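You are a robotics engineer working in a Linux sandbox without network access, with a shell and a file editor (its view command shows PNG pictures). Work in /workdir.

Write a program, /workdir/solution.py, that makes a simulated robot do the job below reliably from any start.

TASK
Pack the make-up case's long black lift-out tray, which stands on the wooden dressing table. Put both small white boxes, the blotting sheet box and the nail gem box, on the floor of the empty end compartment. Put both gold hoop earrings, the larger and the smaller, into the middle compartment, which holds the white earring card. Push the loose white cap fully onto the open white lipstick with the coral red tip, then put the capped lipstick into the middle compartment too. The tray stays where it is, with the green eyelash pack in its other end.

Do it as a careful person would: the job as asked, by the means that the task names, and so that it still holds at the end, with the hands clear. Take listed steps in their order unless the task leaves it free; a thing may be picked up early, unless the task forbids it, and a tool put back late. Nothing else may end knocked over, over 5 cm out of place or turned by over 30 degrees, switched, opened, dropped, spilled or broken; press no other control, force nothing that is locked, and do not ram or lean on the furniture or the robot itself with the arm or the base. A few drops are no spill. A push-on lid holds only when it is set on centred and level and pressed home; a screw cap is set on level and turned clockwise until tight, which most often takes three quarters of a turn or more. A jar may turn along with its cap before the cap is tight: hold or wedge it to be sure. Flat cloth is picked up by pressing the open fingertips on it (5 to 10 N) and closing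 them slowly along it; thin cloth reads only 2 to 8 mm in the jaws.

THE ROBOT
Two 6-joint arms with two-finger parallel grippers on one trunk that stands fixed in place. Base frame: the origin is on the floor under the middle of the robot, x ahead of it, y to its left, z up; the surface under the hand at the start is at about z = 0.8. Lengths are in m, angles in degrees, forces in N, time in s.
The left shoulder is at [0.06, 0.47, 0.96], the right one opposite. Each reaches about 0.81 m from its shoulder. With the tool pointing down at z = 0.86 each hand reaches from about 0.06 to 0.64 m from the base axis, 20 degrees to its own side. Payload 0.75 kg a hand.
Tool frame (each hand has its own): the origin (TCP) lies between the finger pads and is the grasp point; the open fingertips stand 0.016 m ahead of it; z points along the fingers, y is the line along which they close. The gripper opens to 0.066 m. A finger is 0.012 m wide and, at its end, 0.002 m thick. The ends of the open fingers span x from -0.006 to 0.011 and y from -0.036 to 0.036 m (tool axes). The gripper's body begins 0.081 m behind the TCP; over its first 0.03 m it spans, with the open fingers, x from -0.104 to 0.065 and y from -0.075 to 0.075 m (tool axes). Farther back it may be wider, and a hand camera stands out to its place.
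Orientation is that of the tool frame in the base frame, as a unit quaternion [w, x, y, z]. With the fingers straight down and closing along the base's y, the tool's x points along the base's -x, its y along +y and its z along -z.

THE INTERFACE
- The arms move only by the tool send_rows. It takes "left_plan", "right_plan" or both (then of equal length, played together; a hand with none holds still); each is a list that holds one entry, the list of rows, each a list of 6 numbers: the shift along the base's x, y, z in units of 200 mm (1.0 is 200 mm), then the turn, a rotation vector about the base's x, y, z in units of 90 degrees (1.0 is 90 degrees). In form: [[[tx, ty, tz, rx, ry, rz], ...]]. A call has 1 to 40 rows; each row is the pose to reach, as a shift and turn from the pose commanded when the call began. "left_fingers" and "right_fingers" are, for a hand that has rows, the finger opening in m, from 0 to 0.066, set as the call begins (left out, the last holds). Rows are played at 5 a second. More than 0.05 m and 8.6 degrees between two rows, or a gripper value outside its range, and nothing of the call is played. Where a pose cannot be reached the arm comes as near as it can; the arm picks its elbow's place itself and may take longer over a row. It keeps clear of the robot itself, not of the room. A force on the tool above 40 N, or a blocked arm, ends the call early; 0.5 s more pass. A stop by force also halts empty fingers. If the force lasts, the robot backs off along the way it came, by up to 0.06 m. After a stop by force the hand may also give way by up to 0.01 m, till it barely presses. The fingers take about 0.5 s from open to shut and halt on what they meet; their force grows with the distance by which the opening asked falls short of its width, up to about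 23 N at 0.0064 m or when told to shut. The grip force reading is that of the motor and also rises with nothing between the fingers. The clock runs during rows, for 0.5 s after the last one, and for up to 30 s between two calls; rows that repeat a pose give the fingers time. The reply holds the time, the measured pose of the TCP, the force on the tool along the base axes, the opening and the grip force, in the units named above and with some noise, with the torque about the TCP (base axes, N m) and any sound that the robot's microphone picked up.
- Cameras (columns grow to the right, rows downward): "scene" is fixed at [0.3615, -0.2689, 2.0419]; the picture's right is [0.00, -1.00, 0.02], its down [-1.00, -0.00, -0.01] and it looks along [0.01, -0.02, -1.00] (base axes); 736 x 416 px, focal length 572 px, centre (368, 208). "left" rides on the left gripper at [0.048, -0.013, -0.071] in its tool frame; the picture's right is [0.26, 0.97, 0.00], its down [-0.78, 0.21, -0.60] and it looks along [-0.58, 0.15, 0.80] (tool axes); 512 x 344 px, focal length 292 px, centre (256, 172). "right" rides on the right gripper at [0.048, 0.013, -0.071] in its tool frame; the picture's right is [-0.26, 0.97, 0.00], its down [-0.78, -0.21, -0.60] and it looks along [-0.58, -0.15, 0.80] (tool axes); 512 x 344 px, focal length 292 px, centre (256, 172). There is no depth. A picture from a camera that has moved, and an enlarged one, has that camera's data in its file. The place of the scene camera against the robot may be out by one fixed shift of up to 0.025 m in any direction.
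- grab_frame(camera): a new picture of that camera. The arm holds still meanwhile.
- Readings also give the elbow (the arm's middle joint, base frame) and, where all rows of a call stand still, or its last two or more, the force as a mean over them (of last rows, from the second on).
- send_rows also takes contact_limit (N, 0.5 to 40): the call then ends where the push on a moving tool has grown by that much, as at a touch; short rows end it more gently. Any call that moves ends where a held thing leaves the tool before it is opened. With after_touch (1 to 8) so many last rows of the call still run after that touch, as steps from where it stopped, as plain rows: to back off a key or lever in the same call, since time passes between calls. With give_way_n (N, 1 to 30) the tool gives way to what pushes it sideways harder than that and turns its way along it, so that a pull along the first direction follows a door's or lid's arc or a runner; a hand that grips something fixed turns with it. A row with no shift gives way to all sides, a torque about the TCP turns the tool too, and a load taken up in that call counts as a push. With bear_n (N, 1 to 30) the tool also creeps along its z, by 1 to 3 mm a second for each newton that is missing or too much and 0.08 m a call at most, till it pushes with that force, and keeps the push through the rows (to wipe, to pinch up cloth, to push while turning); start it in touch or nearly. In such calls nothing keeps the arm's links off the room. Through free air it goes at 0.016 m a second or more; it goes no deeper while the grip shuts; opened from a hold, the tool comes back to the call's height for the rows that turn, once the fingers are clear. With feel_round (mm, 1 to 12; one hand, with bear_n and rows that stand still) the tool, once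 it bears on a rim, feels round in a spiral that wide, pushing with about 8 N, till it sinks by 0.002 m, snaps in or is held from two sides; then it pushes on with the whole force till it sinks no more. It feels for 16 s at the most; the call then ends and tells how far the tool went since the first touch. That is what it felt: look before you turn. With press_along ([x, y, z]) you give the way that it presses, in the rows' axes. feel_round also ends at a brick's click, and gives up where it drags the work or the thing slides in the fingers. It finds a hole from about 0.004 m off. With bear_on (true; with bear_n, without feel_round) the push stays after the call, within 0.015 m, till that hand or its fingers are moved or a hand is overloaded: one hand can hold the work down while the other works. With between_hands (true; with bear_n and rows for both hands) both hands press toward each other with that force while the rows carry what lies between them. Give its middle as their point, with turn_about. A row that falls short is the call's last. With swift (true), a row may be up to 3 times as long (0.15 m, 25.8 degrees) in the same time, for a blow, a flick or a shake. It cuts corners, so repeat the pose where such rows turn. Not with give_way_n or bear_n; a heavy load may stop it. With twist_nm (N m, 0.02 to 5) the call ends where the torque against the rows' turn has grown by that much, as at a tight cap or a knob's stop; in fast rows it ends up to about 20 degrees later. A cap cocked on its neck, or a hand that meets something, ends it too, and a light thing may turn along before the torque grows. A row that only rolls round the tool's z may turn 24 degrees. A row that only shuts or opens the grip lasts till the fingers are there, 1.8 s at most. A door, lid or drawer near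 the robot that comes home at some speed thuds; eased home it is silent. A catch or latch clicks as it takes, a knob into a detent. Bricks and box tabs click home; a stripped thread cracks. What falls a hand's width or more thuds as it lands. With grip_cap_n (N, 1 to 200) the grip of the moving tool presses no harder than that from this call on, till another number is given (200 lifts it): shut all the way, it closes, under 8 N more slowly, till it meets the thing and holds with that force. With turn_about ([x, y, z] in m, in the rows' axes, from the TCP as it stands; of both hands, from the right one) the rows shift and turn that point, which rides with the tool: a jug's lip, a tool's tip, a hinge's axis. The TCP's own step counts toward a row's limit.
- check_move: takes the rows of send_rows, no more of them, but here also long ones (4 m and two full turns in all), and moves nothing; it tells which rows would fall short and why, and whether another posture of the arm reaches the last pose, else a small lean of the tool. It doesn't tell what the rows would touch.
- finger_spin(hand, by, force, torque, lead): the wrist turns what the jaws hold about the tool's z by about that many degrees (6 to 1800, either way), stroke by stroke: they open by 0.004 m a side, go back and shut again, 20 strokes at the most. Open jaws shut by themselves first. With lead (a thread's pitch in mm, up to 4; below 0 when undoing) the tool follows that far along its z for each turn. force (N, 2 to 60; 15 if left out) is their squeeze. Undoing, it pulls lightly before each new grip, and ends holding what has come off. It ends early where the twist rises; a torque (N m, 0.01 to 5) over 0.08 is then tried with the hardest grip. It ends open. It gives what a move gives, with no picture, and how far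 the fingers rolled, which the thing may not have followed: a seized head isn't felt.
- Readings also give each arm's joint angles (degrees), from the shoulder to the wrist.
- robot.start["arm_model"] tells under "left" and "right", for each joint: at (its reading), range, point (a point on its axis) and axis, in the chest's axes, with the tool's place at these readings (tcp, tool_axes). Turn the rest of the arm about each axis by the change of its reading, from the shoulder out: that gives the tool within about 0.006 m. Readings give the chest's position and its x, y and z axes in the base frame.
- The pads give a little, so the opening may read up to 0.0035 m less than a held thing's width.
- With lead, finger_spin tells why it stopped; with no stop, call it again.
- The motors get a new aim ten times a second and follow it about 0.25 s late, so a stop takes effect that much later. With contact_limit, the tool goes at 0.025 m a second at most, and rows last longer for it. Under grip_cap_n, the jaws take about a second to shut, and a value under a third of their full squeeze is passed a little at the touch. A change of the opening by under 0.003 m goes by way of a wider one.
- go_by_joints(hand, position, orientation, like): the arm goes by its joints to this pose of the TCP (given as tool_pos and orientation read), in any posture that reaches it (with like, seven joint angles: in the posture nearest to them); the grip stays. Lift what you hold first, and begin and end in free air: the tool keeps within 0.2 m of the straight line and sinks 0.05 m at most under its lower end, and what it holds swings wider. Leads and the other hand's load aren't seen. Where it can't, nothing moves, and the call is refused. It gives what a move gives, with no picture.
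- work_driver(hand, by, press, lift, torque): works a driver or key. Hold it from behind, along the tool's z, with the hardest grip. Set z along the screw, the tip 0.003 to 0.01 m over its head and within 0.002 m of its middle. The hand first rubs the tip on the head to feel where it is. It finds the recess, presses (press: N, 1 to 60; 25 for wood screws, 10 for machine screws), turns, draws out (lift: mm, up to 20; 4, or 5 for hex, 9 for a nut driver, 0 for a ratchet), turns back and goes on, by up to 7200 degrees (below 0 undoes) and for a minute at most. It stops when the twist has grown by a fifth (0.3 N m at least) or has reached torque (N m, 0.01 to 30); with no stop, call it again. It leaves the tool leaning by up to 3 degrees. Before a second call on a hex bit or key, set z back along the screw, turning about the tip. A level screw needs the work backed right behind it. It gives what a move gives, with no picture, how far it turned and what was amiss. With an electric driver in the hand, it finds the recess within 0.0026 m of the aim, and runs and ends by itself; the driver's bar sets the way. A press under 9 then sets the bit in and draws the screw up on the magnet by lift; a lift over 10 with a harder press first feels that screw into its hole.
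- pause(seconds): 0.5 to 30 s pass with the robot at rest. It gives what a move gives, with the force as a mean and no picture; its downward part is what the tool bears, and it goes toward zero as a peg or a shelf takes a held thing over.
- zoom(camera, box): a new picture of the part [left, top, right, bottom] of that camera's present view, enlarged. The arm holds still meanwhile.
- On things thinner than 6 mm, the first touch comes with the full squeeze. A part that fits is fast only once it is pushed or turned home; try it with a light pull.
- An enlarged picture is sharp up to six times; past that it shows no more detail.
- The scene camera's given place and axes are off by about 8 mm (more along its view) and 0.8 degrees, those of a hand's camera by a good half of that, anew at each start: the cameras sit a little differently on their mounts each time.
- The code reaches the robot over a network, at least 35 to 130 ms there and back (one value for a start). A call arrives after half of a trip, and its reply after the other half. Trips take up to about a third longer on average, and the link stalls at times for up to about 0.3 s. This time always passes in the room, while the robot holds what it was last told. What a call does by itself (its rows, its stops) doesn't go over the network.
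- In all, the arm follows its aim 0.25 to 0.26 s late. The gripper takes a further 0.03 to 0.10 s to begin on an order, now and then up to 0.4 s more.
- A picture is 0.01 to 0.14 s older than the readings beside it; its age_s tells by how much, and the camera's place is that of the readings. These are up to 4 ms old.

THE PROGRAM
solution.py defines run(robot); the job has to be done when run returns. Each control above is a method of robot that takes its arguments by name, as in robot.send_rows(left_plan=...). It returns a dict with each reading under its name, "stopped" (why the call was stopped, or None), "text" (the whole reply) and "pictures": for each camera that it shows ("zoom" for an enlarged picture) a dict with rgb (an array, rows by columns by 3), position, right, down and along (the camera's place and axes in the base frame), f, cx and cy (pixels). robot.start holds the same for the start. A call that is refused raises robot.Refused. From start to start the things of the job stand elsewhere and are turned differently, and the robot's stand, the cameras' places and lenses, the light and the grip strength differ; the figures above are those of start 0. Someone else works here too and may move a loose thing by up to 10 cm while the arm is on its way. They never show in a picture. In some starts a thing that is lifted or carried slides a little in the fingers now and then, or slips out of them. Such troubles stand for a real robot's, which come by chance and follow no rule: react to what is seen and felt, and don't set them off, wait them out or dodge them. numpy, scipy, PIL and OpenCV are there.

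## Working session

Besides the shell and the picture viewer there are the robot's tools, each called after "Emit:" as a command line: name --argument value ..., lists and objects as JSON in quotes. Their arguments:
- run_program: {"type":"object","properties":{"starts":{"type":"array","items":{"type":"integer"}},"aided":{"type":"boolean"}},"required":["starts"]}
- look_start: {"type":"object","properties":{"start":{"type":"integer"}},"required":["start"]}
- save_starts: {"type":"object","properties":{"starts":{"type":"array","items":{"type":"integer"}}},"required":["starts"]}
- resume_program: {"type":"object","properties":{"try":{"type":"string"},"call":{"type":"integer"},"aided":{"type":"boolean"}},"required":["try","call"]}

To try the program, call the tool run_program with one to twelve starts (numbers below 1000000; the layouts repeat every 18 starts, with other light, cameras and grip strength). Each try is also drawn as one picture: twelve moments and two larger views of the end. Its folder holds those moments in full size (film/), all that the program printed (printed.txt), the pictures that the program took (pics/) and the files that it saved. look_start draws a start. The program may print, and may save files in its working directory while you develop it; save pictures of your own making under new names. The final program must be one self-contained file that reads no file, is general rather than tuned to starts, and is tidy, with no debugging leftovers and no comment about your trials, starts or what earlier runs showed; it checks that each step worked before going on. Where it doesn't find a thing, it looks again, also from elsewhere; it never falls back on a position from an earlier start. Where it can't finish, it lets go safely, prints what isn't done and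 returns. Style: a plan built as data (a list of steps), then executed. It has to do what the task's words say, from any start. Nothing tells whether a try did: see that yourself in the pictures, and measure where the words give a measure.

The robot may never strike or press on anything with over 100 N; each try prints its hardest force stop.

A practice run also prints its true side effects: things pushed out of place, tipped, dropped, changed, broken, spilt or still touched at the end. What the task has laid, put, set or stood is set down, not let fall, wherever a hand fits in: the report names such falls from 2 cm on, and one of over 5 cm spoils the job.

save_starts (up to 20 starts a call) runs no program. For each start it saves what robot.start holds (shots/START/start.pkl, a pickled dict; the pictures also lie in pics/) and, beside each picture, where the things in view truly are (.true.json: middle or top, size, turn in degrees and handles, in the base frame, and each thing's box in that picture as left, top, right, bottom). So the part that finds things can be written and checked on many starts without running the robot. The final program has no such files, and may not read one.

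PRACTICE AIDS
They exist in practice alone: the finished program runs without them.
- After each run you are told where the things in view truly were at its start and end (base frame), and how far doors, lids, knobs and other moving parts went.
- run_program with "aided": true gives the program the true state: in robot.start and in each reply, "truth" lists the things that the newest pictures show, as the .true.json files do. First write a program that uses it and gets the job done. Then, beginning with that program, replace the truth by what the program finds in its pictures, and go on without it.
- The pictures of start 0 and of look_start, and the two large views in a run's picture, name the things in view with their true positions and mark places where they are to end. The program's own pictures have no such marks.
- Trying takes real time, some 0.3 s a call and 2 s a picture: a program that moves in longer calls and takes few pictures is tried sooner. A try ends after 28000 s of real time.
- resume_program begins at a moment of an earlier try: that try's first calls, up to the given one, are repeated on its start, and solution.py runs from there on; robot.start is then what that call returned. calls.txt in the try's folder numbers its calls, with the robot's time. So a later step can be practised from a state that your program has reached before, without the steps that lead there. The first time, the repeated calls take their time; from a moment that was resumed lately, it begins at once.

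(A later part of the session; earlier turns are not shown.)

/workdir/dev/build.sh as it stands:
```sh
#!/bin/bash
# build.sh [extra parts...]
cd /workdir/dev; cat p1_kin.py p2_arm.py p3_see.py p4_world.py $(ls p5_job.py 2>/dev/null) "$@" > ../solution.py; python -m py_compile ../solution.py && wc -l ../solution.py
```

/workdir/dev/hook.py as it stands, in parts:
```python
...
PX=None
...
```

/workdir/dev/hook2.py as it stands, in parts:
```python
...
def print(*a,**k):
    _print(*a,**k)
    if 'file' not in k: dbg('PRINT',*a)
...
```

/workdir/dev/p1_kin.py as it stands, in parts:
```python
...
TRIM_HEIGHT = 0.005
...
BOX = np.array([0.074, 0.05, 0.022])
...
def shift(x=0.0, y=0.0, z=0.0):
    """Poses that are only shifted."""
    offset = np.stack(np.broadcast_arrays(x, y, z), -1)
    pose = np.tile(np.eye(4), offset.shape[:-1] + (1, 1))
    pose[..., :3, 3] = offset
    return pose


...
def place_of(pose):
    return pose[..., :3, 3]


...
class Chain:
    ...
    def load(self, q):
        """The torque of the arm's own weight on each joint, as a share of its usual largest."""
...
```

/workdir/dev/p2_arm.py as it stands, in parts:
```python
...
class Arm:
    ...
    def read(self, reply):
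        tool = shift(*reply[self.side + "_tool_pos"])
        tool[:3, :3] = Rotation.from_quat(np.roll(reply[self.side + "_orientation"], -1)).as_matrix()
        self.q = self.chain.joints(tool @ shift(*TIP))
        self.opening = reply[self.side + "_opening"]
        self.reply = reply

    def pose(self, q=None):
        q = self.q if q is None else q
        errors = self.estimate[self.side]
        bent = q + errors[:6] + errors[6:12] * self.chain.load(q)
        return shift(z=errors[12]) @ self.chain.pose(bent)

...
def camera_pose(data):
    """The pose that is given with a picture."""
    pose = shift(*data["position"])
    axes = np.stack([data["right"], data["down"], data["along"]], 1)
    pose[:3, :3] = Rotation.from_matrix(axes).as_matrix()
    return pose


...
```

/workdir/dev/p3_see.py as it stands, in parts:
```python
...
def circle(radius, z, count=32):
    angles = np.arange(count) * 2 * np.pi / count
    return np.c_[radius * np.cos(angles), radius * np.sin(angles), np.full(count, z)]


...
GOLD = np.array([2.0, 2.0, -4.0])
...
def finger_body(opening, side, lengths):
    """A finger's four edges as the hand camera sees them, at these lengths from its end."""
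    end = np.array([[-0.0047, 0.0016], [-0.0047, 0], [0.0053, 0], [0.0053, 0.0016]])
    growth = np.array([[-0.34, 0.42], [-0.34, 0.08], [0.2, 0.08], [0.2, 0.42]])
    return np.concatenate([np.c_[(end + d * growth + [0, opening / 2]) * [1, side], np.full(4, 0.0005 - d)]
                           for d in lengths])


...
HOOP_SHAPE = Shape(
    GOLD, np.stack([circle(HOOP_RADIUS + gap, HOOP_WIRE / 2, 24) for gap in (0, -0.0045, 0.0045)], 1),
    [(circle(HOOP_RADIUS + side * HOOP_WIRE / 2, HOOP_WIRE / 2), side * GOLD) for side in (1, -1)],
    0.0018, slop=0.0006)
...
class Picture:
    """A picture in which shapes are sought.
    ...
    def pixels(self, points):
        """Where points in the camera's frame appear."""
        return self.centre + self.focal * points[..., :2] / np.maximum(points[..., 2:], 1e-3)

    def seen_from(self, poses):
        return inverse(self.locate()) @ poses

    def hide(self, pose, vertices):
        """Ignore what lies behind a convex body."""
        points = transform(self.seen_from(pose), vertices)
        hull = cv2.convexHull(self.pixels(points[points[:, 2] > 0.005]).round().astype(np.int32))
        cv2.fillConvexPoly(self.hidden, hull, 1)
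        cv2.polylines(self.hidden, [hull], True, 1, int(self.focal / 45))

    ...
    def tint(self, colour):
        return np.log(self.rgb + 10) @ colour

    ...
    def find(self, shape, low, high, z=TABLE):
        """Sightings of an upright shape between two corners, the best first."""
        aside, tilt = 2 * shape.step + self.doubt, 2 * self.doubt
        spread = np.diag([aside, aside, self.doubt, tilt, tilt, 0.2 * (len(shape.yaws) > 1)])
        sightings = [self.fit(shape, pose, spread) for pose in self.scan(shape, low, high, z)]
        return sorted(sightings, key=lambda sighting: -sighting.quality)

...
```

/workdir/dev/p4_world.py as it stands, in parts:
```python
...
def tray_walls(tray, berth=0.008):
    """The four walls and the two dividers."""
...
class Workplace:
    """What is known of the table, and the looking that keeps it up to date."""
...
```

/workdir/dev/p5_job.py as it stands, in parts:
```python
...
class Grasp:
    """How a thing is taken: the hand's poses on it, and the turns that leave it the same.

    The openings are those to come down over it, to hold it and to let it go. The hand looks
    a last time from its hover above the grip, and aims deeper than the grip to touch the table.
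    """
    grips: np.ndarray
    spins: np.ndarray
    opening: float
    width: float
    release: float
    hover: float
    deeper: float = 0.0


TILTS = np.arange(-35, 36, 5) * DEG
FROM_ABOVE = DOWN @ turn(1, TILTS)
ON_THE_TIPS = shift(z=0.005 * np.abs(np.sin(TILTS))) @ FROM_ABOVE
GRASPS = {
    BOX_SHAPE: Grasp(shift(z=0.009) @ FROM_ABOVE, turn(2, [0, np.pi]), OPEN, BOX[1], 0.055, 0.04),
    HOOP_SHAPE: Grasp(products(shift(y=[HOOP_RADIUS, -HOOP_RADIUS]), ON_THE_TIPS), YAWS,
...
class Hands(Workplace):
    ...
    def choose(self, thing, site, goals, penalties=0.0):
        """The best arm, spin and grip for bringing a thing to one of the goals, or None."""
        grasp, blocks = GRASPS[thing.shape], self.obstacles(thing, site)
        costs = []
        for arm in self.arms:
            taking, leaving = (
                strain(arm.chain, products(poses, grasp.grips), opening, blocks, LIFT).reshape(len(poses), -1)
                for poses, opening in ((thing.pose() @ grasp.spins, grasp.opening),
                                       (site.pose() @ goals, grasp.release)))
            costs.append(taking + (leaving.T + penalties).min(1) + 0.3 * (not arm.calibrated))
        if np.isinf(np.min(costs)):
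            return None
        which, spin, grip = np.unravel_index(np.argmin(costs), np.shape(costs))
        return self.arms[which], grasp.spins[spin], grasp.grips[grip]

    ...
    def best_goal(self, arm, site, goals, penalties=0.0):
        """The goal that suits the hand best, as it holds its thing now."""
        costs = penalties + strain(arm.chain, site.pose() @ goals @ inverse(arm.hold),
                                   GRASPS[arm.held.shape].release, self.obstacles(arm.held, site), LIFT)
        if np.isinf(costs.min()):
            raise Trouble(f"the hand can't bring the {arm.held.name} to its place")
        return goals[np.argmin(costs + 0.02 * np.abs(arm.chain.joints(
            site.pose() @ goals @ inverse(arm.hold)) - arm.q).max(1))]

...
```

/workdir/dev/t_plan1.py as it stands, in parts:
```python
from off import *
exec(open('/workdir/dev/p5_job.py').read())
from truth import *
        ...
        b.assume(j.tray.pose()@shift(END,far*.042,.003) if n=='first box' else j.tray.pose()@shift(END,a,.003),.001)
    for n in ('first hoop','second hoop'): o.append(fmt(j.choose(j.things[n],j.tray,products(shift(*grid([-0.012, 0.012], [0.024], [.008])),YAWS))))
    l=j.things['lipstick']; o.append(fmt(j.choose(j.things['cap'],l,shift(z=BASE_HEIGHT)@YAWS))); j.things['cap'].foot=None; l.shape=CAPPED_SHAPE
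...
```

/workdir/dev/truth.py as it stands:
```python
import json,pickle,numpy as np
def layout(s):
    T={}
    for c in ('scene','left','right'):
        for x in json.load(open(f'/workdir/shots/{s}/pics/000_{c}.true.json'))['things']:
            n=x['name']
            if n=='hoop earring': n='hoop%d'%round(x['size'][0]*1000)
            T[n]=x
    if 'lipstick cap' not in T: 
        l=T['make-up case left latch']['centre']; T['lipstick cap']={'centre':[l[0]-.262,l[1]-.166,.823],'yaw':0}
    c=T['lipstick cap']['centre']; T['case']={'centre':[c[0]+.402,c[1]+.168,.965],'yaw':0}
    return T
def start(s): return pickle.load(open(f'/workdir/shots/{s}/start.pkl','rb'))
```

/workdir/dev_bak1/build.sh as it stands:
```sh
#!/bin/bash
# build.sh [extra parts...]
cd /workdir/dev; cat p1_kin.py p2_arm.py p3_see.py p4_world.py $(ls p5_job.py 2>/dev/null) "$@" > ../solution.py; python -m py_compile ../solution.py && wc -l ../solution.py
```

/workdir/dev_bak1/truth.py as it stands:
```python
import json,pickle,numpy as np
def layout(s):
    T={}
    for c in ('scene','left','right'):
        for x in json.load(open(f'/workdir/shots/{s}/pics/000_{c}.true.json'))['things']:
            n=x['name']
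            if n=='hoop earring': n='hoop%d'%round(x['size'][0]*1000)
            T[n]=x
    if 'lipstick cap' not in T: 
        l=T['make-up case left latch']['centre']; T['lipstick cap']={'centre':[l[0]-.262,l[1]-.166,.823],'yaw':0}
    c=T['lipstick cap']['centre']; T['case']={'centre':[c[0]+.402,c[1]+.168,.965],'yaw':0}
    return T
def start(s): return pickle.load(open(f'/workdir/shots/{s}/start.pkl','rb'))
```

```bash
cd /workdir/dev; python - <<'E'
s=open('p5_job.py').read()
s=s.replace("OPEN, BOX[1], 0.055, 0.04)","OPEN, BOX[1], 0.054, 0.04)")
s=s.replace("""    deeper: float = 0.0
""","""    deeper: float = 0.0

    @property
    def ajar(self):
        return (self.width + self.release) / 2
""")
s=s.replace("(site.pose() @ goals, grasp.release)","(site.pose() @ goals, grasp.ajar)").replace("GRASPS[arm.held.shape].release, self.obstacles","GRASPS[arm.held.shape].ajar, self.obstacles")
open('p5_job.py','w').write(s)
E
sed -i 's/\[-0.012, 0.012\], \[0.024\], \[.008\]/[-0.012, 0.012], [-.024,0,0.024], [.008]/' t_plan1.py; python t_plan1.py; python - <<'E'
from truth import *
for s in range(18):
    T=layout(s); print(s,*['%s(%.2f,%.2f)'%(n[:5]+n[-1],*T[n]['centre'][:2]) for n in ['lift-out tray','blotting sheet box','nail gem box','hoop60','hoop62','lipstick cap','lipstick','case']])
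E
python -c "
import cv2,numpy as np
ims=[cv2.imread(f'/workdir/shots/{s}/pics/000_scene.png')[:300,40:700] for s in (17,8,4,5,12,15,3,6,2)]
cv2.imwrite('/tmp/m1.png',np.vstack([np.hstack(ims[i:i+3]) for i in (0,3,6)]))"
```

```text
0 tray [ 0.33 -0.38] 96 r 0 | --- | via r15 | r 0 | r 0 | r 0 | r 0 | r 5 | r 0 | r 0 | r 0 1.5s
1 tray [0.34 0.03] -99 l 0 | l 0 | l 0 | r 0 | r 0 | r 0 1.9s
2 tray [0.31 0.03] -105 l 0 | l 0 | l10 | r 0 | r15 | r15 2.0s
3 tray [0.36 0.1 ] 74 l 5 | l 0 | l 0 | r25 | r 0 | r20 1.5s
4 tray [ 0.36 -0.06] -82 l10 | l 0 | l25 | r 0 | r 0 | r 0 1.7s
5 tray [ 0.35 -0.1 ] -90 l 0 | l 0 | l15 | r 0 | r 0 | r 0 1.4s
6 tray [ 0.33 -0.05] 76 --- | via l 5 | r 0 | r 0 | r 0 | r 0 | --- | via l 5 | r 0 | r 0 | r 0 | r 0 | l10 | r 0 | r 5 | r10 2.0s
7 tray [0.33 0.51] 91 l 0 | l 0 | l 5 | l20 | l 0 | l 0 1.4s
8 tray [ 0.4 -0.1] -90 l 5 | l 0 | l30 | r 0 | r 0 | r 0 1.4s
9 tray [ 0.32 -0.04] 89 --- | via l 5 | r 0 | r 0 | r 0 | r 0 | --- | via l 5 | r 0 | r 0 | r 0 | r 0 | l 0 | r 0 | r 0 | r 0 2.1s
10 tray [ 0.32 -0.07] -109 l 0 | l 0 | l10 | r 0 | r25 | r20 1.9s
11 tray [ 0.39 -0.04] -102 l 0 | l 0 | l20 | r 0 | r 0 | r 0 1.5s
12 tray [ 0.37 -0.09] -94 l 0 | l 0 | l15 | r15 | r 0 | r 0 1.6s
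13 tray [ 0.35 -0.08] -91 l 0 | l 0 | l20 | r 0 | r 0 | r 0 1.6s
14 tray [ 0.37 -0.04] -90 l 0 | l 0 | l10 | r 0 | r10 | r10 1.6s
15 tray [0.32 0.04] -103 l 5 | l 0 | l25 | r 0 | r 0 | r 0 1.9s
16 tray [ 0.27 -0.07] 91 --- | via l 5 | r 0 | r 0 | r 0 | r 0 | --- | via l 5 | r 0 | r 0 | r 0 | r 0 | l 0 | r 0 | r10 | r10 2.1s
17 tray [ 0.36 -0.14] -91 l10 | l 5 | l30 | r 0 | r 0 | r 0 1.4s
0 lift-y(0.33,-0.38) blottx(0.34,-0.12) nail x(0.47,-0.01) hoop60(0.61,-0.26) hoop62(0.45,-0.72) lipstp(0.32,-0.65) lipstk(0.40,-0.72) casee(0.72,-0.48)
1 lift-y(0.34,0.03) blottx(0.31,0.29) nail x(0.43,0.45) hoop60(0.53,0.20) hoop62(0.50,-0.34) lipstp(0.27,-0.20) lipstk(0.33,-0.28) casee(0.67,-0.03)
2 lift-y(0.31,0.03) blottx(0.29,0.34) nail x(0.45,0.29) hoop60(0.48,0.17) hoop62(0.54,-0.31) lipstp(0.27,-0.20) lipstk(0.46,-0.24) casee(0.67,-0.03)
3 lift-y(0.36,0.10) blottx(0.31,0.36) nail x(0.45,0.40) hoop60(0.58,0.27) hoop62(0.63,-0.24) lipstp(0.32,-0.15) lipstk(0.41,-0.28) casee(0.72,0.02)
4 lift-y(0.36,-0.06) blottx(0.26,0.35) nail x(0.34,0.22) hoop60(0.58,0.07) hoop62(0.47,-0.42) lipstp(0.27,-0.30) lipstk(0.23,-0.25) casee(0.67,-0.13)
5 lift-y(0.35,-0.10) blottx(0.31,0.25) nail x(0.39,0.14) hoop60(0.48,0.06) hoop62(0.44,-0.52) lipstp(0.27,-0.35) lipstk(0.30,-0.39) casee(0.67,-0.18)
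6 lift-y(0.33,-0.05) blottx(0.32,0.19) nail x(0.39,0.30) hoop60(0.53,0.09) hoop62(0.57,-0.40) lipstp(0.27,-0.30) lipstk(0.41,-0.29) casee(0.67,-0.13)
7 lift-y(0.33,0.51) blottx(0.38,0.76) nail x(0.45,0.85) hoop60(0.56,0.63) hoop62(0.61,0.21) lipstp(0.32,0.25) lipstk(0.39,0.21) casee(0.72,0.42)
8 lift-y(0.40,-0.10) blottx(0.34,0.19) nail x(0.49,0.20) hoop60(0.58,0.06) hoop62(0.40,-0.45) lipstp(0.32,-0.35) lipstk(0.47,-0.47) casee(0.72,-0.18)
9 lift-y(0.32,-0.04) blottx(0.32,0.24) nail x(0.34,0.36) hoop60(0.43,0.20) hoop62(0.44,-0.34) lipstp(0.27,-0.25) lipstk(0.35,-0.37) casee(0.67,-0.08)
10 lift-y(0.32,-0.07) blottx(0.33,0.24) nail x(0.45,0.19) hoop60(0.53,0.09) hoop62(0.51,-0.39) lipstp(0.27,-0.30) lipstk(0.45,-0.30) casee(0.67,-0.13)
11 lift-y(0.39,-0.04) blottx(0.45,0.37) nail x(0.46,0.24) hoop60(0.59,0.12) hoop62(0.49,-0.29) lipstp(0.32,-0.25) lipstk(0.39,-0.39) casee(0.72,-0.08)
12 lift-y(0.37,-0.09) blottx(0.37,0.25) nail x(0.48,0.19) hoop60(0.53,0.07) hoop62(0.65,-0.34) lipstp(0.32,-0.30) lipstk(0.32,-0.39) casee(0.72,-0.13)
13 lift-y(0.35,-0.08) blottx(0.32,0.19) nail x(0.43,0.18) hoop60(0.50,0.02) hoop62(0.61,-0.47) lipstp(0.32,-0.35) lipstk(0.35,-0.50) casee(0.72,-0.18)
14 lift-y(0.37,-0.04) blottx(0.34,0.25) nail x(0.48,0.30) hoop60(0.53,0.12) hoop62(0.48,-0.32) lipstp(0.32,-0.25) lipstk(0.47,-0.27) casee(0.72,-0.08)
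15 lift-y(0.32,0.04) blottx(0.26,0.33) nail x(0.42,0.30) hoop60(0.56,0.07) hoop62(0.55,-0.36) lipstp(0.27,-0.30) lipstk(0.33,-0.38) casee(0.67,-0.13)
16 lift-y(0.27,-0.07) blottx(0.35,0.31) nail x(0.36,0.17) hoop60(0.45,0.21) hoop62(0.34,-0.32) lipstp(0.27,-0.30) lipstk(0.40,-0.24) casee(0.67,-0.13)
17 lift-y(0.36,-0.14) blottx(0.26,0.14) nail x(0.38,0.14) hoop60(0.51,0.02) hoop62(0.49,-0.53) lipstp(0.27,-0.35) lipstk(0.31,-0.39) casee(0.67,-0.18)
```

View /tmp/m1.png

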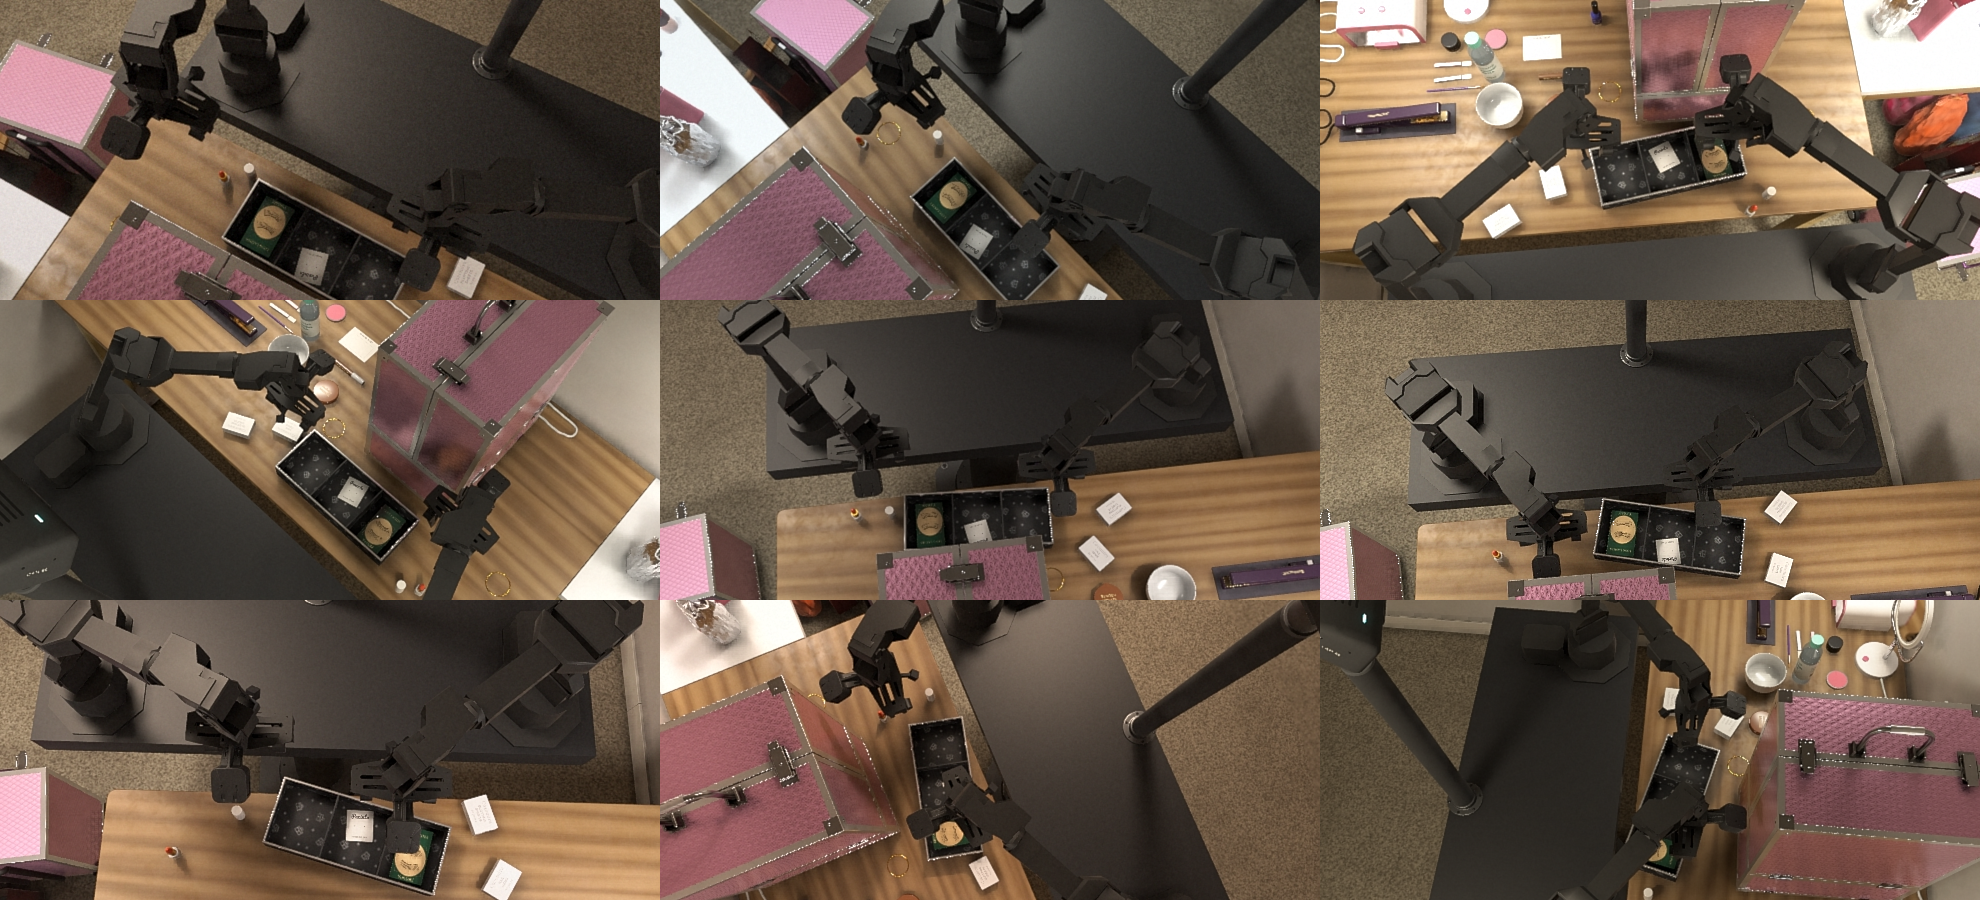

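```bash
cd /workdir/dev; ./build.sh hook.py hook2.py
```

```text
1667 ../solution.py
```

Emit:
run_program --starts '[1]' --aided true

```text
start 1: the program crashed; ended at 210 s after 104 calls; force stops 0; side effects: none; picture: runs/012_start1/film.png
truly, at the start (base frame, m): blotting sheet box middle [0.309, 0.293, 0.811], turned 160.0 degrees; lift-out tray card compartment top [0.354, 0.143, 0.803], turned -99.0 degrees; nail gem box middle [0.427, 0.452, 0.811], turned 64.0 degrees; hoop earring middle [0.499, -0.341, 0.802], turned -79.0 degrees; lift-out tray jewellery compartment top [0.335, 0.025, 0.803], turned -99.0 degrees; hoop earring middle [0.526, 0.204, 0.802], turned -97.0 degrees; lipstick middle [0.33, -0.276, 0.833], turned -17.0 degrees; lipstick cap middle [0.27, -0.2, 0.823], turned -90.0 degrees; false eyelash pack middle [0.316, -0.093, 0.812], turned -97.0 degrees; lift-out tray middle [0.335, 0.025, 0.826], turned -99.0 degrees; earring card middle [0.363, 0.021, 0.803], turned -85.0 degrees; make-up case left latch middle [0.532, -0.034, 1.267], turned to -0.0 degrees (shut 0.0, open 120.0); bronzer compact lid middle [0.54, 0.3, 0.813], turned to -0.0 degrees (shut 0.0, open 120.0); bronzer compact middle [0.54, 0.3, 0.804], turned -90.0 degrees; make-up case plain lid middle [0.672, -0.129, 1.139], turned to -0.0 degrees (shut 0.0, open 92.0); make-up case handle lid middle [0.672, 0.068, 1.14], turned to -0.0 degrees (shut 0.0, open 92.0)
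truly, at the end (base frame, m): blotting sheet box middle [0.309, 0.293, 0.811], turned 160.0 degrees; lift-out tray card compartment top [0.354, 0.143, 0.803], turned -99.0 degrees; nail gem box middle [0.427, 0.452, 0.811], turned 64.0 degrees; hoop earring middle [0.499, -0.341, 0.802], turned -79.0 degrees; lift-out tray jewellery compartment top [0.335, 0.025, 0.803], turned -99.0 degrees; hoop earring middle [0.526, 0.204, 0.802], turned -97.0 degrees; lipstick middle [0.33, -0.276, 0.833], turned -17.0 degrees; eyeliner pot lid middle [0.653, -0.901, 0.827], turned -75.0 degrees; eyeliner pot middle [0.653, -0.901, 0.815], turned -75.0 degrees; sample pot lid middle [0.698, -0.858, 0.811], turned -90.0 degrees; sample pot middle [0.698, -0.858, 0.805], turned -90.0 degrees; make-up bag middle [0.74, -0.73, 0.861]; brush tube cap middle [0.755, -0.694, 0.965], turned -70.0 degrees; powder brush middle [0.766, -0.735, 0.898], turned -70.0 degrees; brush tube middle [0.755, -0.694, 0.888], turned -70.0 degrees; brush holder middle [0.74, -0.73, 0.873], turned -70.0 degrees
truly, parts that move: make-up case left latch turns from 0 (shut) to 120 (open) degrees: -0 at the start, -0 to -0 on the way, -0 at the end; bronzer compact lid turns from 0 (shut) to 120 (open) degrees: -0 at the start, -0 to -0 on the way, -0 at the end; make-up case plain lid turns from 0 (shut) to 92 (open) degrees: -0 at the start, -0 to -0 on the way, -0 at the end; make-up case handle lid turns from 0 (shut) to 92 (open) degrees: -0 at the start, -0 to -0 on the way, -0 at the end; straightener arm turns from 0 (shut) to 7 (open) degrees: -0 at the start, -0 to -0 on the way, -0 at the end; nail lamp 60 second button slides from 0 (shut) to 2 (open) mm: -0 at the start, -0 to -0 on the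 way, -0 at the end
Traceback (most recent call last):
  File "solution.py", line 1618, in run
    try: main(robot)
         ~~~~^^^^^^^
  File "solution.py", line 1557, in run
    job.search(thing)
    ~~~~~~~~~~^^^^^^^
  File "solution.py", line 1610, in w
    try: return _f(s,*a,**k)
                ~~^^^^^^^^^^
  File "solution.py", line 1167, in search
    raise Trouble(f"the {thing.name} can't be found")
<run_path>.Trouble: the second hoop can't be found
```

```bash
cd /workdir/runs/012_start1; cut -c1-230 debug.txt
```

```text
[0 0] find_tray
[0 0] survey
[9 8]   obs scene tray OK 1.00/1.00 moved [-5.3  3.5  9. ] at [342.9  43.6 800. ] err [ 7.9 18.6 -0.8] tyaw -99.0 yaw -99.4
[9 8] search first box
[9 8]   sightings first box scene [('1.00/1.00', 316.0, 311.0, 810.0), ('0.99/1.00', 435.0, 470.0, 811.0), ('0.63/1.00', 301.0, 33.0, 792.0), ('0.54/1.00', 354.0, 30.0, 827.0)]
[11 17]   sightings earring card left [('1.00/0.83', 356.0, 9.0, 812.0), ('0.54/0.58', 358.0, -9.0, 812.0), ('0.49/0.72', 339.0, 8.0, 811.0), ('0.35/0.93', 379.0, 86.0, 796.0)]
[11 17]   obs left earring card OK 1.00/0.83 moved [-0.1 -0.   9.2] at [359.   20.3 803. ] err [-4.  -0.7  0.5] tyaw -85.0 yaw 94.3
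[13 20]   obs left earring card OK 1.00/0.96 moved [ 0.3 -1.3 -1.7] at [361.2  24.1 803. ] err [-1.8  3.1  0.5] tyaw -85.0 yaw 94.5
[15 23]   obs left earring card OK 1.00/1.00 moved [ 2.5  1.  -0.1] at [361.   24.6 803. ] err [-2.   3.6  0.5] tyaw -85.0 yaw 95.1
[17 25]   obs left earring card OK 1.00/1.00 moved [ 0.1 -0.1 -0. ] at [361.2  24.6 803. ] err [-1.8  3.6  0.5] tyaw -85.0 yaw 95.3
[19 27]   obs left earring card OK 1.00/1.00 moved [ 0.1  0.  -0.3] at [360.8  24.9 803. ] err [-2.2  3.9  0.5] tyaw -85.0 yaw 95.3
[21 29]   obs left earring card OK 1.00/1.00 moved [-0.6 -0.1 -0.4] at [360.8  24.6 803. ] err [-2.2  3.6  0.5] tyaw -85.0 yaw 95.4
[23 31]   obs left earring card OK 1.00/1.00 moved [ 0.  -0.  -0.3] at [361.6  24.4 803. ] err [-1.4  3.4  0.5] tyaw -85.0 yaw 95.4
[25 34]   obs left earring card OK 1.00/1.00 moved [ 0.4  0.2 -0.4] at [357.3  21.9 803. ] err [-5.7  0.9  0.5] tyaw -85.0 yaw 95.1
[25 34] calibrate_fingers left 
[25 34]   obs left tray OK 0.93/0.57 moved [21.  -9.6  0. ] at [330.2  24.6 800. ] err [-4.8 -0.4 -0.8] tyaw -99.0 yaw -99.1
[25 34]   obs left tray OK 0.97/0.55 moved [ 1.6 -0.1 -0.1] at [330.7  23.8 800. ] err [-4.3 -1.2 -0.8] tyaw -99.0 yaw -99.1
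[25 34]   obs left tray NO 0.76/0.34 moved [0. 0. 0.] at [330.7  23.8 800. ] err [-4.3 -1.2 -0.8] tyaw -99.0 yaw -99.1
[25 34]   obs left tray OK 0.80/0.57 moved [ 0.2 -0.5 -0. ] at [330.2  23.6 800. ] err [-4.8 -1.4 -0.8] tyaw -99.0 yaw -99.0
[25 34]   obs left tray OK 0.88/0.47 moved [-0.5 -0.   0. ] at [329.9  23.8 800. ] err [-5.1 -1.2 -0.8] tyaw -99.0 yaw -99.0
[25 34]   obs left tray OK 1.00/0.50 moved [-0.9 -0.1 -0. ] at [330.   24.8 800. ] err [-5.  -0.2 -0.8] tyaw -99.0 yaw -99.0
[25 34]   obs left tray OK 0.82/0.47 moved [-0.6  0.5 -0. ] at [329.4  24.7 800. ] err [-5.6 -0.3 -0.8] tyaw -99.0 yaw -99.0
[25 34]   obs left tray NO 1.00/0.09 moved [ 0.  0. -0.] at [329.4  24.7 800. ] err [-5.6 -0.3 -0.8] tyaw -99.0 yaw -99.0
[27 39]   sightings first box left [('0.98/1.00', 304.0, 293.0, 798.0), ('0.41/0.69', 430.0, 442.0, 802.0), ('0.37/1.00', 322.0, 287.0, 799.0), ('0.31/0.33', 322.0, 178.0, 800.0)]
[27 39]   obs left first box OK 0.98/1.00 moved [ 0.6  0.2 -0.3] at [303.7 293.2 800. ] err [-5.3  0.2  0. ] tyaw 160.0 yaw 159.5
[27 39] search second box
[27 39]   sightings second box scene [('0.99/1.00', 420.0, 452.0, 805.0), ('0.62/1.00', 287.0, 13.0, 793.0), ('0.55/1.00', 349.0, 13.0, 820.0), ('0.52/1.00', 328.0, -104.0, 799.0)]
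[29 44]   sightings second box left [('0.80/1.00', 423.0, 452.0, 796.0), ('0.31/1.00', 440.0, 456.0, 799.0), ('0.27/1.00', 553.0, 580.0, 800.0), ('0.27/1.00', 425.0, 431.0, 800.0)]
[29 44]   obs left second box OK 0.81/1.00 moved [-1.2  0.6 -0.4] at [421.7 451.7 800. ] err [-5.3 -0.3  0. ] tyaw 64.0 yaw 63.9
[29 44] search first hoop
[29 44]   sightings first hoop scene [('0.92/1.00', 488.0, -343.0, 815.0), ('0.69/1.00', 524.0, 208.0, 793.0), ('0.57/1.00', 522.0, 206.0, 797.0)]
[32 52]   obs right earring card OK 1.00/0.93 moved [-2.3 12.1  3.9] at [357.4  21.2 803. ] err [-5.6  0.2  0.5] tyaw -85.0 yaw 95.0
[34 56]   obs right earring card OK 1.00/0.88 moved [-9.1 -8.3 -3.1] at [355.9  20.  803. ] err [-7.1 -1.   0.5] tyaw -85.0 yaw 94.9
[36 58]   obs right earring card OK 1.00/1.00 moved [-0.6 -0.1 -0.2] at [356.5  20.4 803. ] err [-6.5 -0.6  0.5] tyaw -85.0 yaw 94.9
[38 61]   obs right earring card OK 1.00/1.00 moved [ 0.1 -0.6 -0. ] at [358.   21.3 803. ] err [-5.   0.3  0.5] tyaw -85.0 yaw 95.2
[40 62]   obs right earring card OK 0.99/1.00 moved [ 0.   0.1 -0.1] at [357.9  21.2 803. ] err [-5.1  0.2  0.5] tyaw -85.0 yaw 95.2
[43 72]   obs right earring card OK 1.00/1.00 moved [-0.   0.  -0.2] at [358.2  21.4 803. ] err [-4.8  0.4  0.5] tyaw -85.0 yaw 95.2
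[45 74]   obs right earring card OK 1.00/1.00 moved [ 0.5 -0.3  0.8] at [357.9  21.1 803. ] err [-5.1  0.1  0.5] tyaw -85.0 yaw 95.2
[47 78]   obs right earring card OK 1.00/1.00 moved [-0.2  0.   0. ] at [357.6  20.9 803. ] err [-5.4 -0.1  0.5] tyaw -85.0 yaw 95.2
[47 78] calibrate_fingers right 
[47 78]   obs right tray OK 0.93/0.79 moved [-0.2  0.   0. ] at [330.4  24.9 800. ] err [-4.6 -0.1 -0.8] tyaw -99.0 yaw -98.8
[47 78]   obs right tray OK 1.00/0.50 moved [ 1.1 -0.1 -0. ] at [330.4  23.9 800. ] err [-4.6 -1.1 -0.8] tyaw -99.0 yaw -98.8
[47 78]   obs right tray OK 1.00/0.58 moved [-0.  0. -0.] at [330.5  23.9 800. ] err [-4.5 -1.1 -0.8] tyaw -99.0 yaw -98.8
[47 78]   obs right tray OK 0.94/0.40 moved [-0.1 -0.   0. ] at [330.3  23.9 800. ] err [-4.7 -1.1 -0.8] tyaw -99.0 yaw -98.8
[47 78]   obs right tray OK 0.92/0.50 moved [ 0.   0.1 -0.1] at [330.3  23.9 800. ] err [-4.7 -1.1 -0.8] tyaw -99.0 yaw -98.8
[47 78]   obs right tray OK 0.93/0.44 moved [-0.8 -0.   0.1] at [330.2  24.5 800. ] err [-4.8 -0.5 -0.8] tyaw -99.0 yaw -98.8
[47 78]   obs right tray OK 0.86/0.47 moved [-0.1  0.1  0. ] at [330.3  24.5 800. ] err [-4.7 -0.5 -0.8] tyaw -99.0 yaw -98.8
[47 78]   obs right tray OK 0.88/0.47 moved [ 0. -0.  0.] at [330.4  24.5 800. ] err [-4.6 -0.5 -0.8] tyaw -99.0 yaw -98.8
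[49 86]   sightings first hoop right [('0.56/1.00', 496.0, -339.0, 798.0)]
[52 93]   sightings first hoop left [('0.76/1.00', 521.0, 204.0, 793.0)]
[52 93]   obs left first hoop OK 0.75/1.00 moved [-0.6 -1.1 -0.2] at [520.5 203.3 800. ] err [-5.5 -0.7 -1.3] tyaw -97.0 yaw -0.0
[52 93] search second hoop
[52 93]   sightings second hoop scene [('0.92/1.00', 490.0, -342.0, 815.0)]
[55 102]   sightings second hoop right [('0.59/1.00', 496.0, -339.0, 798.0)]
[58 110]   sightings second hoop left []
[60 114]   sightings second hoop left []
[62 116]   sightings second hoop left []
[65 122]   sightings second hoop right []
[68 128]   sightings second hoop left []
[71 133]   sightings second hoop right []
[74 140]   sightings second hoop left []
[77 147]   sightings second hoop right []
[79 151]   sightings second hoop right []
[82 158]   sightings second hoop left []
[86 168]   sightings second hoop right []
[91 180]   sightings second hoop left []
[93 184]   sightings second hoop left []
[97 193]   sightings second hoop right [('0.49/0.43', 489.0, -341.0, 799.0)]
[100 199]   sightings second hoop left []
[104 210]   sightings second hoop right []
[104 210] TROUBLE in search the second hoop can't be found
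[104 210] cpu 30.395698518
```

```bash
cd /workdir/dev; cat >> hook2.py <<'E'
_look=Workplace.hand_picture
def hand_picture(s,arm,data,q=None):
    p=_look(s,arm,data,q)
    if data is not arm.first_picture and q is None:
        PX.log[-1][1]['meta']=dict(cam=p.locate(),hand=arm.pose(),opening=arm.opening,hold=arm.hold,held=arm.held and arm.held.name,things={t.name:t.pose() for t in [s.tray,s.card,*s.things.values()] if t.known},case=s.case,truth=dict(PX.T))
    return p
Workplace.hand_picture=hand_picture
E
cat >> off.py <<'E'
def logpics(run):
    L=pickle.load(open(f'/workdir/runs/{run}/log.pkl','rb')); P={}
    for i,(n,k,r) in enumerate(L):
        if n in('grab_frame','zoom'):
            d=dict(list(r['pictures'].values())[0]); d['rgb']=cv2.imdecode(d['rgb'],1)[...,::-1].copy(); d['camera']=k['camera']; d['meta']=k.get('meta'); d['truth']=r.get('truth'); P[i]=d
    return P
def metapic(d,hide_held=False):
    m=d['meta']; p=Picture(d['camera'],d,lambda: m['cam'],.002)
    for sd in(1,-1): p.hide(m['hand'],finger_body(m['opening'],sd,[0,.06]))
    p.blocks=tray_walls(m['things']['tray']@shift(z=-TRIM_HEIGHT/2)); return p
E
python - <<'E'
from off import *
P=logpics('012_start1'); ims=[]
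for n in (49,52,55):
    d=P[n]; t=[t for t in d['truth'] if 'hoop' in t['name']][0]; print(t); b=t['box']; c=[(b[0]+b[2])//2,(b[1]+b[3])//2]
    x=int(np.clip(c[0]-60,0,392)); y=int(np.clip(c[1]-60,0,224))
    ims.append(cv2.resize(d['rgb'][y:y+120,x:x+120,::-1],(600,600),interpolation=cv2.INTER_CUBIC))
cv2.imwrite('/tmp/m1.png',np.hstack(ims))
E
```

```text
{'name': 'hoop earring', 'centre': [0.499, -0.341, 0.802], 'size': [0.062, 0.062, 0.003], 'yaw': -79.0, 'tilt': 0, 'foot_top_z': [0.8, 0.803]}Traceback (most recent call last):
  File "<stdin>", line 4, in <module>
KeyError: 'box'
```

View /tmp/m1.png

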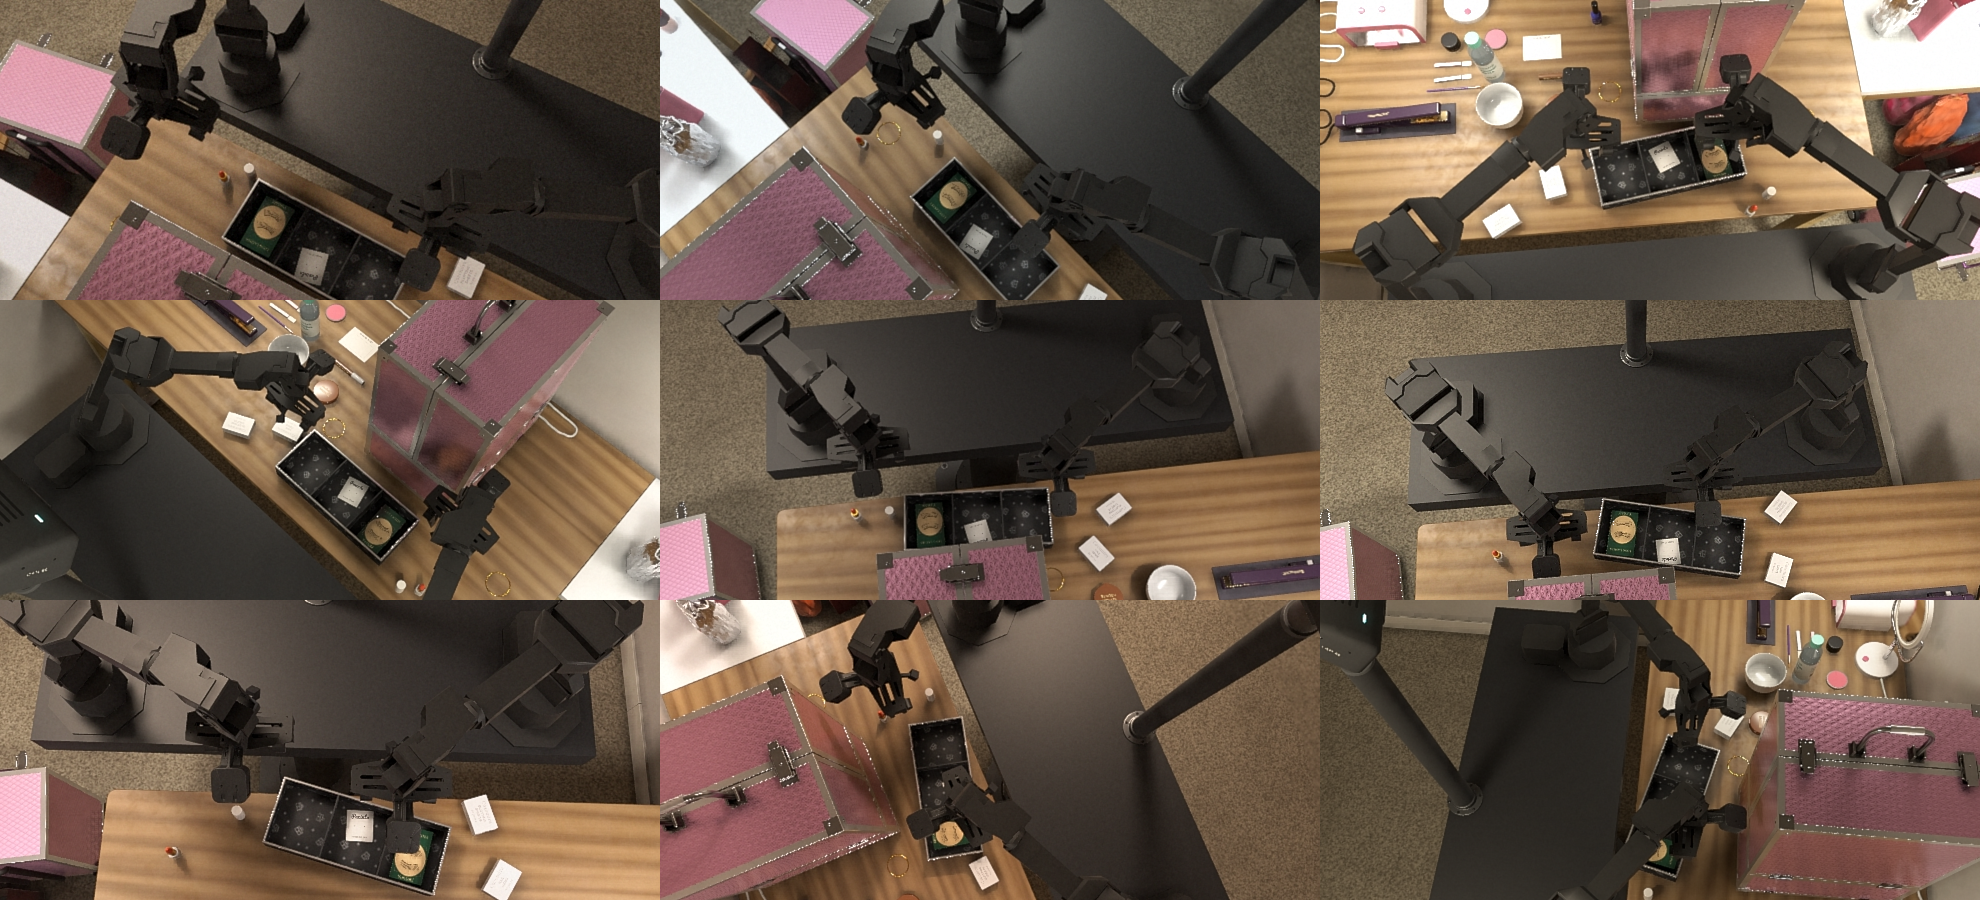

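```bash
cd /workdir/dev; python - <<'E'
from off import *
P=logpics('012_start1'); ims=[];ims2=[]
for n in (49,52,55):
    d=P[n]; t=[t for t in d['truth'] if 'hoop' in t['name']][0]
    p=Picture('x',d,lambda: camera_pose(d),.02); s=p.find(HOOP_SHAPE,np.array(t['centre'][:2])-.05,np.array(t['centre'][:2])+.05)[0]; c=p.pixels(place_of(p.seen_from(s.pose))); print(t['size'],s.matched)
    x=int(np.clip(c[0]-60,0,392)); y=int(np.clip(c[1]-60,0,224))
    ims.append(cv2.resize(d['rgb'][y:y+120,x:x+120,::-1],(480,480),interpolation=cv2.INTER_CUBIC))
    g=p.tint(GOLD)[y:y+120,x:x+120]; ims2.append(cv2.resize(np.clip((g-np.median(g))*60+100,0,255).astype('u1')[...,None].repeat(3,2),(480,480)))
cv2.imwrite('/tmp/m1.png',np.vstack([np.hstack(ims),np.hstack(ims2)]))
E
```

```text
[0.062, 0.062, 0.003] 0.5452261306532663Traceback (most recent call last):
  File "<stdin>", line 5, in <module>
IndexError: list index out of range
```

View /tmp/m1.png

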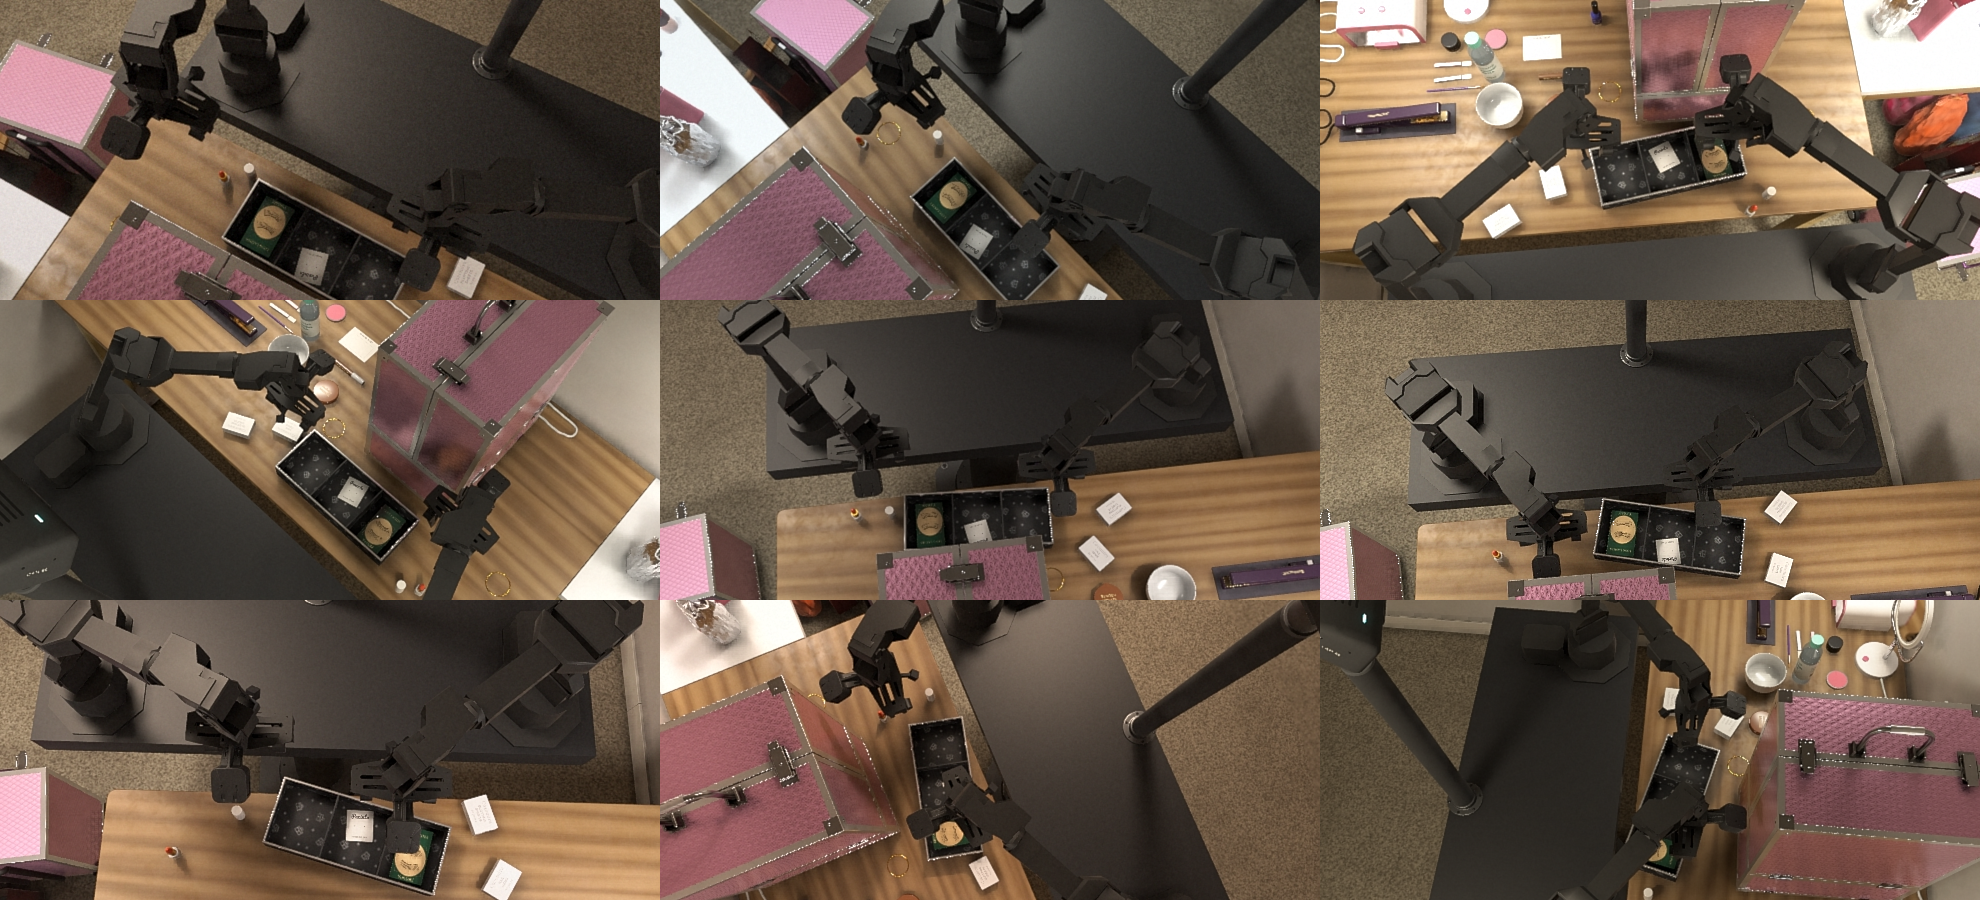

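```bash
cd /workdir/dev; rm /tmp/m1.png; python - <<'E'
from off import *
P=logpics('012_start1'); ims=[];ims2=[]
for n in (49,52,55):
    d=P[n]; b=cv2.GaussianBlur(d['rgb'].astype('f4'),(0,0),.6); g=np.log(b+10)@GOLD
    r=g-cv2.medianBlur(g.astype('f4'),5); r[b.sum(2)<120]=0; k=np.zeros((91,91),'f4'); cv2.circle(k,(45,45),38,1,9); c=np.unravel_index(cv2.filter2D(np.clip(r,0,1),-1,k).argmax(),g.shape)[::-1]
    x=int(np.clip(c[0]-60,0,392)); y=int(np.clip(c[1]-60,0,224))
    ims.append(cv2.resize(d['rgb'][y:y+120,x:x+120,::-1],(420,420),interpolation=cv2.INTER_CUBIC))
    g=g[y:y+120,x:x+120]; ims2.append(cv2.resize(np.clip((g-np.median(g))*60+100,0,255).astype('u1')[...,None].repeat(3,2),(420,420)))
cv2.imwrite('/tmp/m2.png',np.vstack([np.hstack(ims),np.hstack(ims2)])); print('ok')
E
```

```text
ok
```

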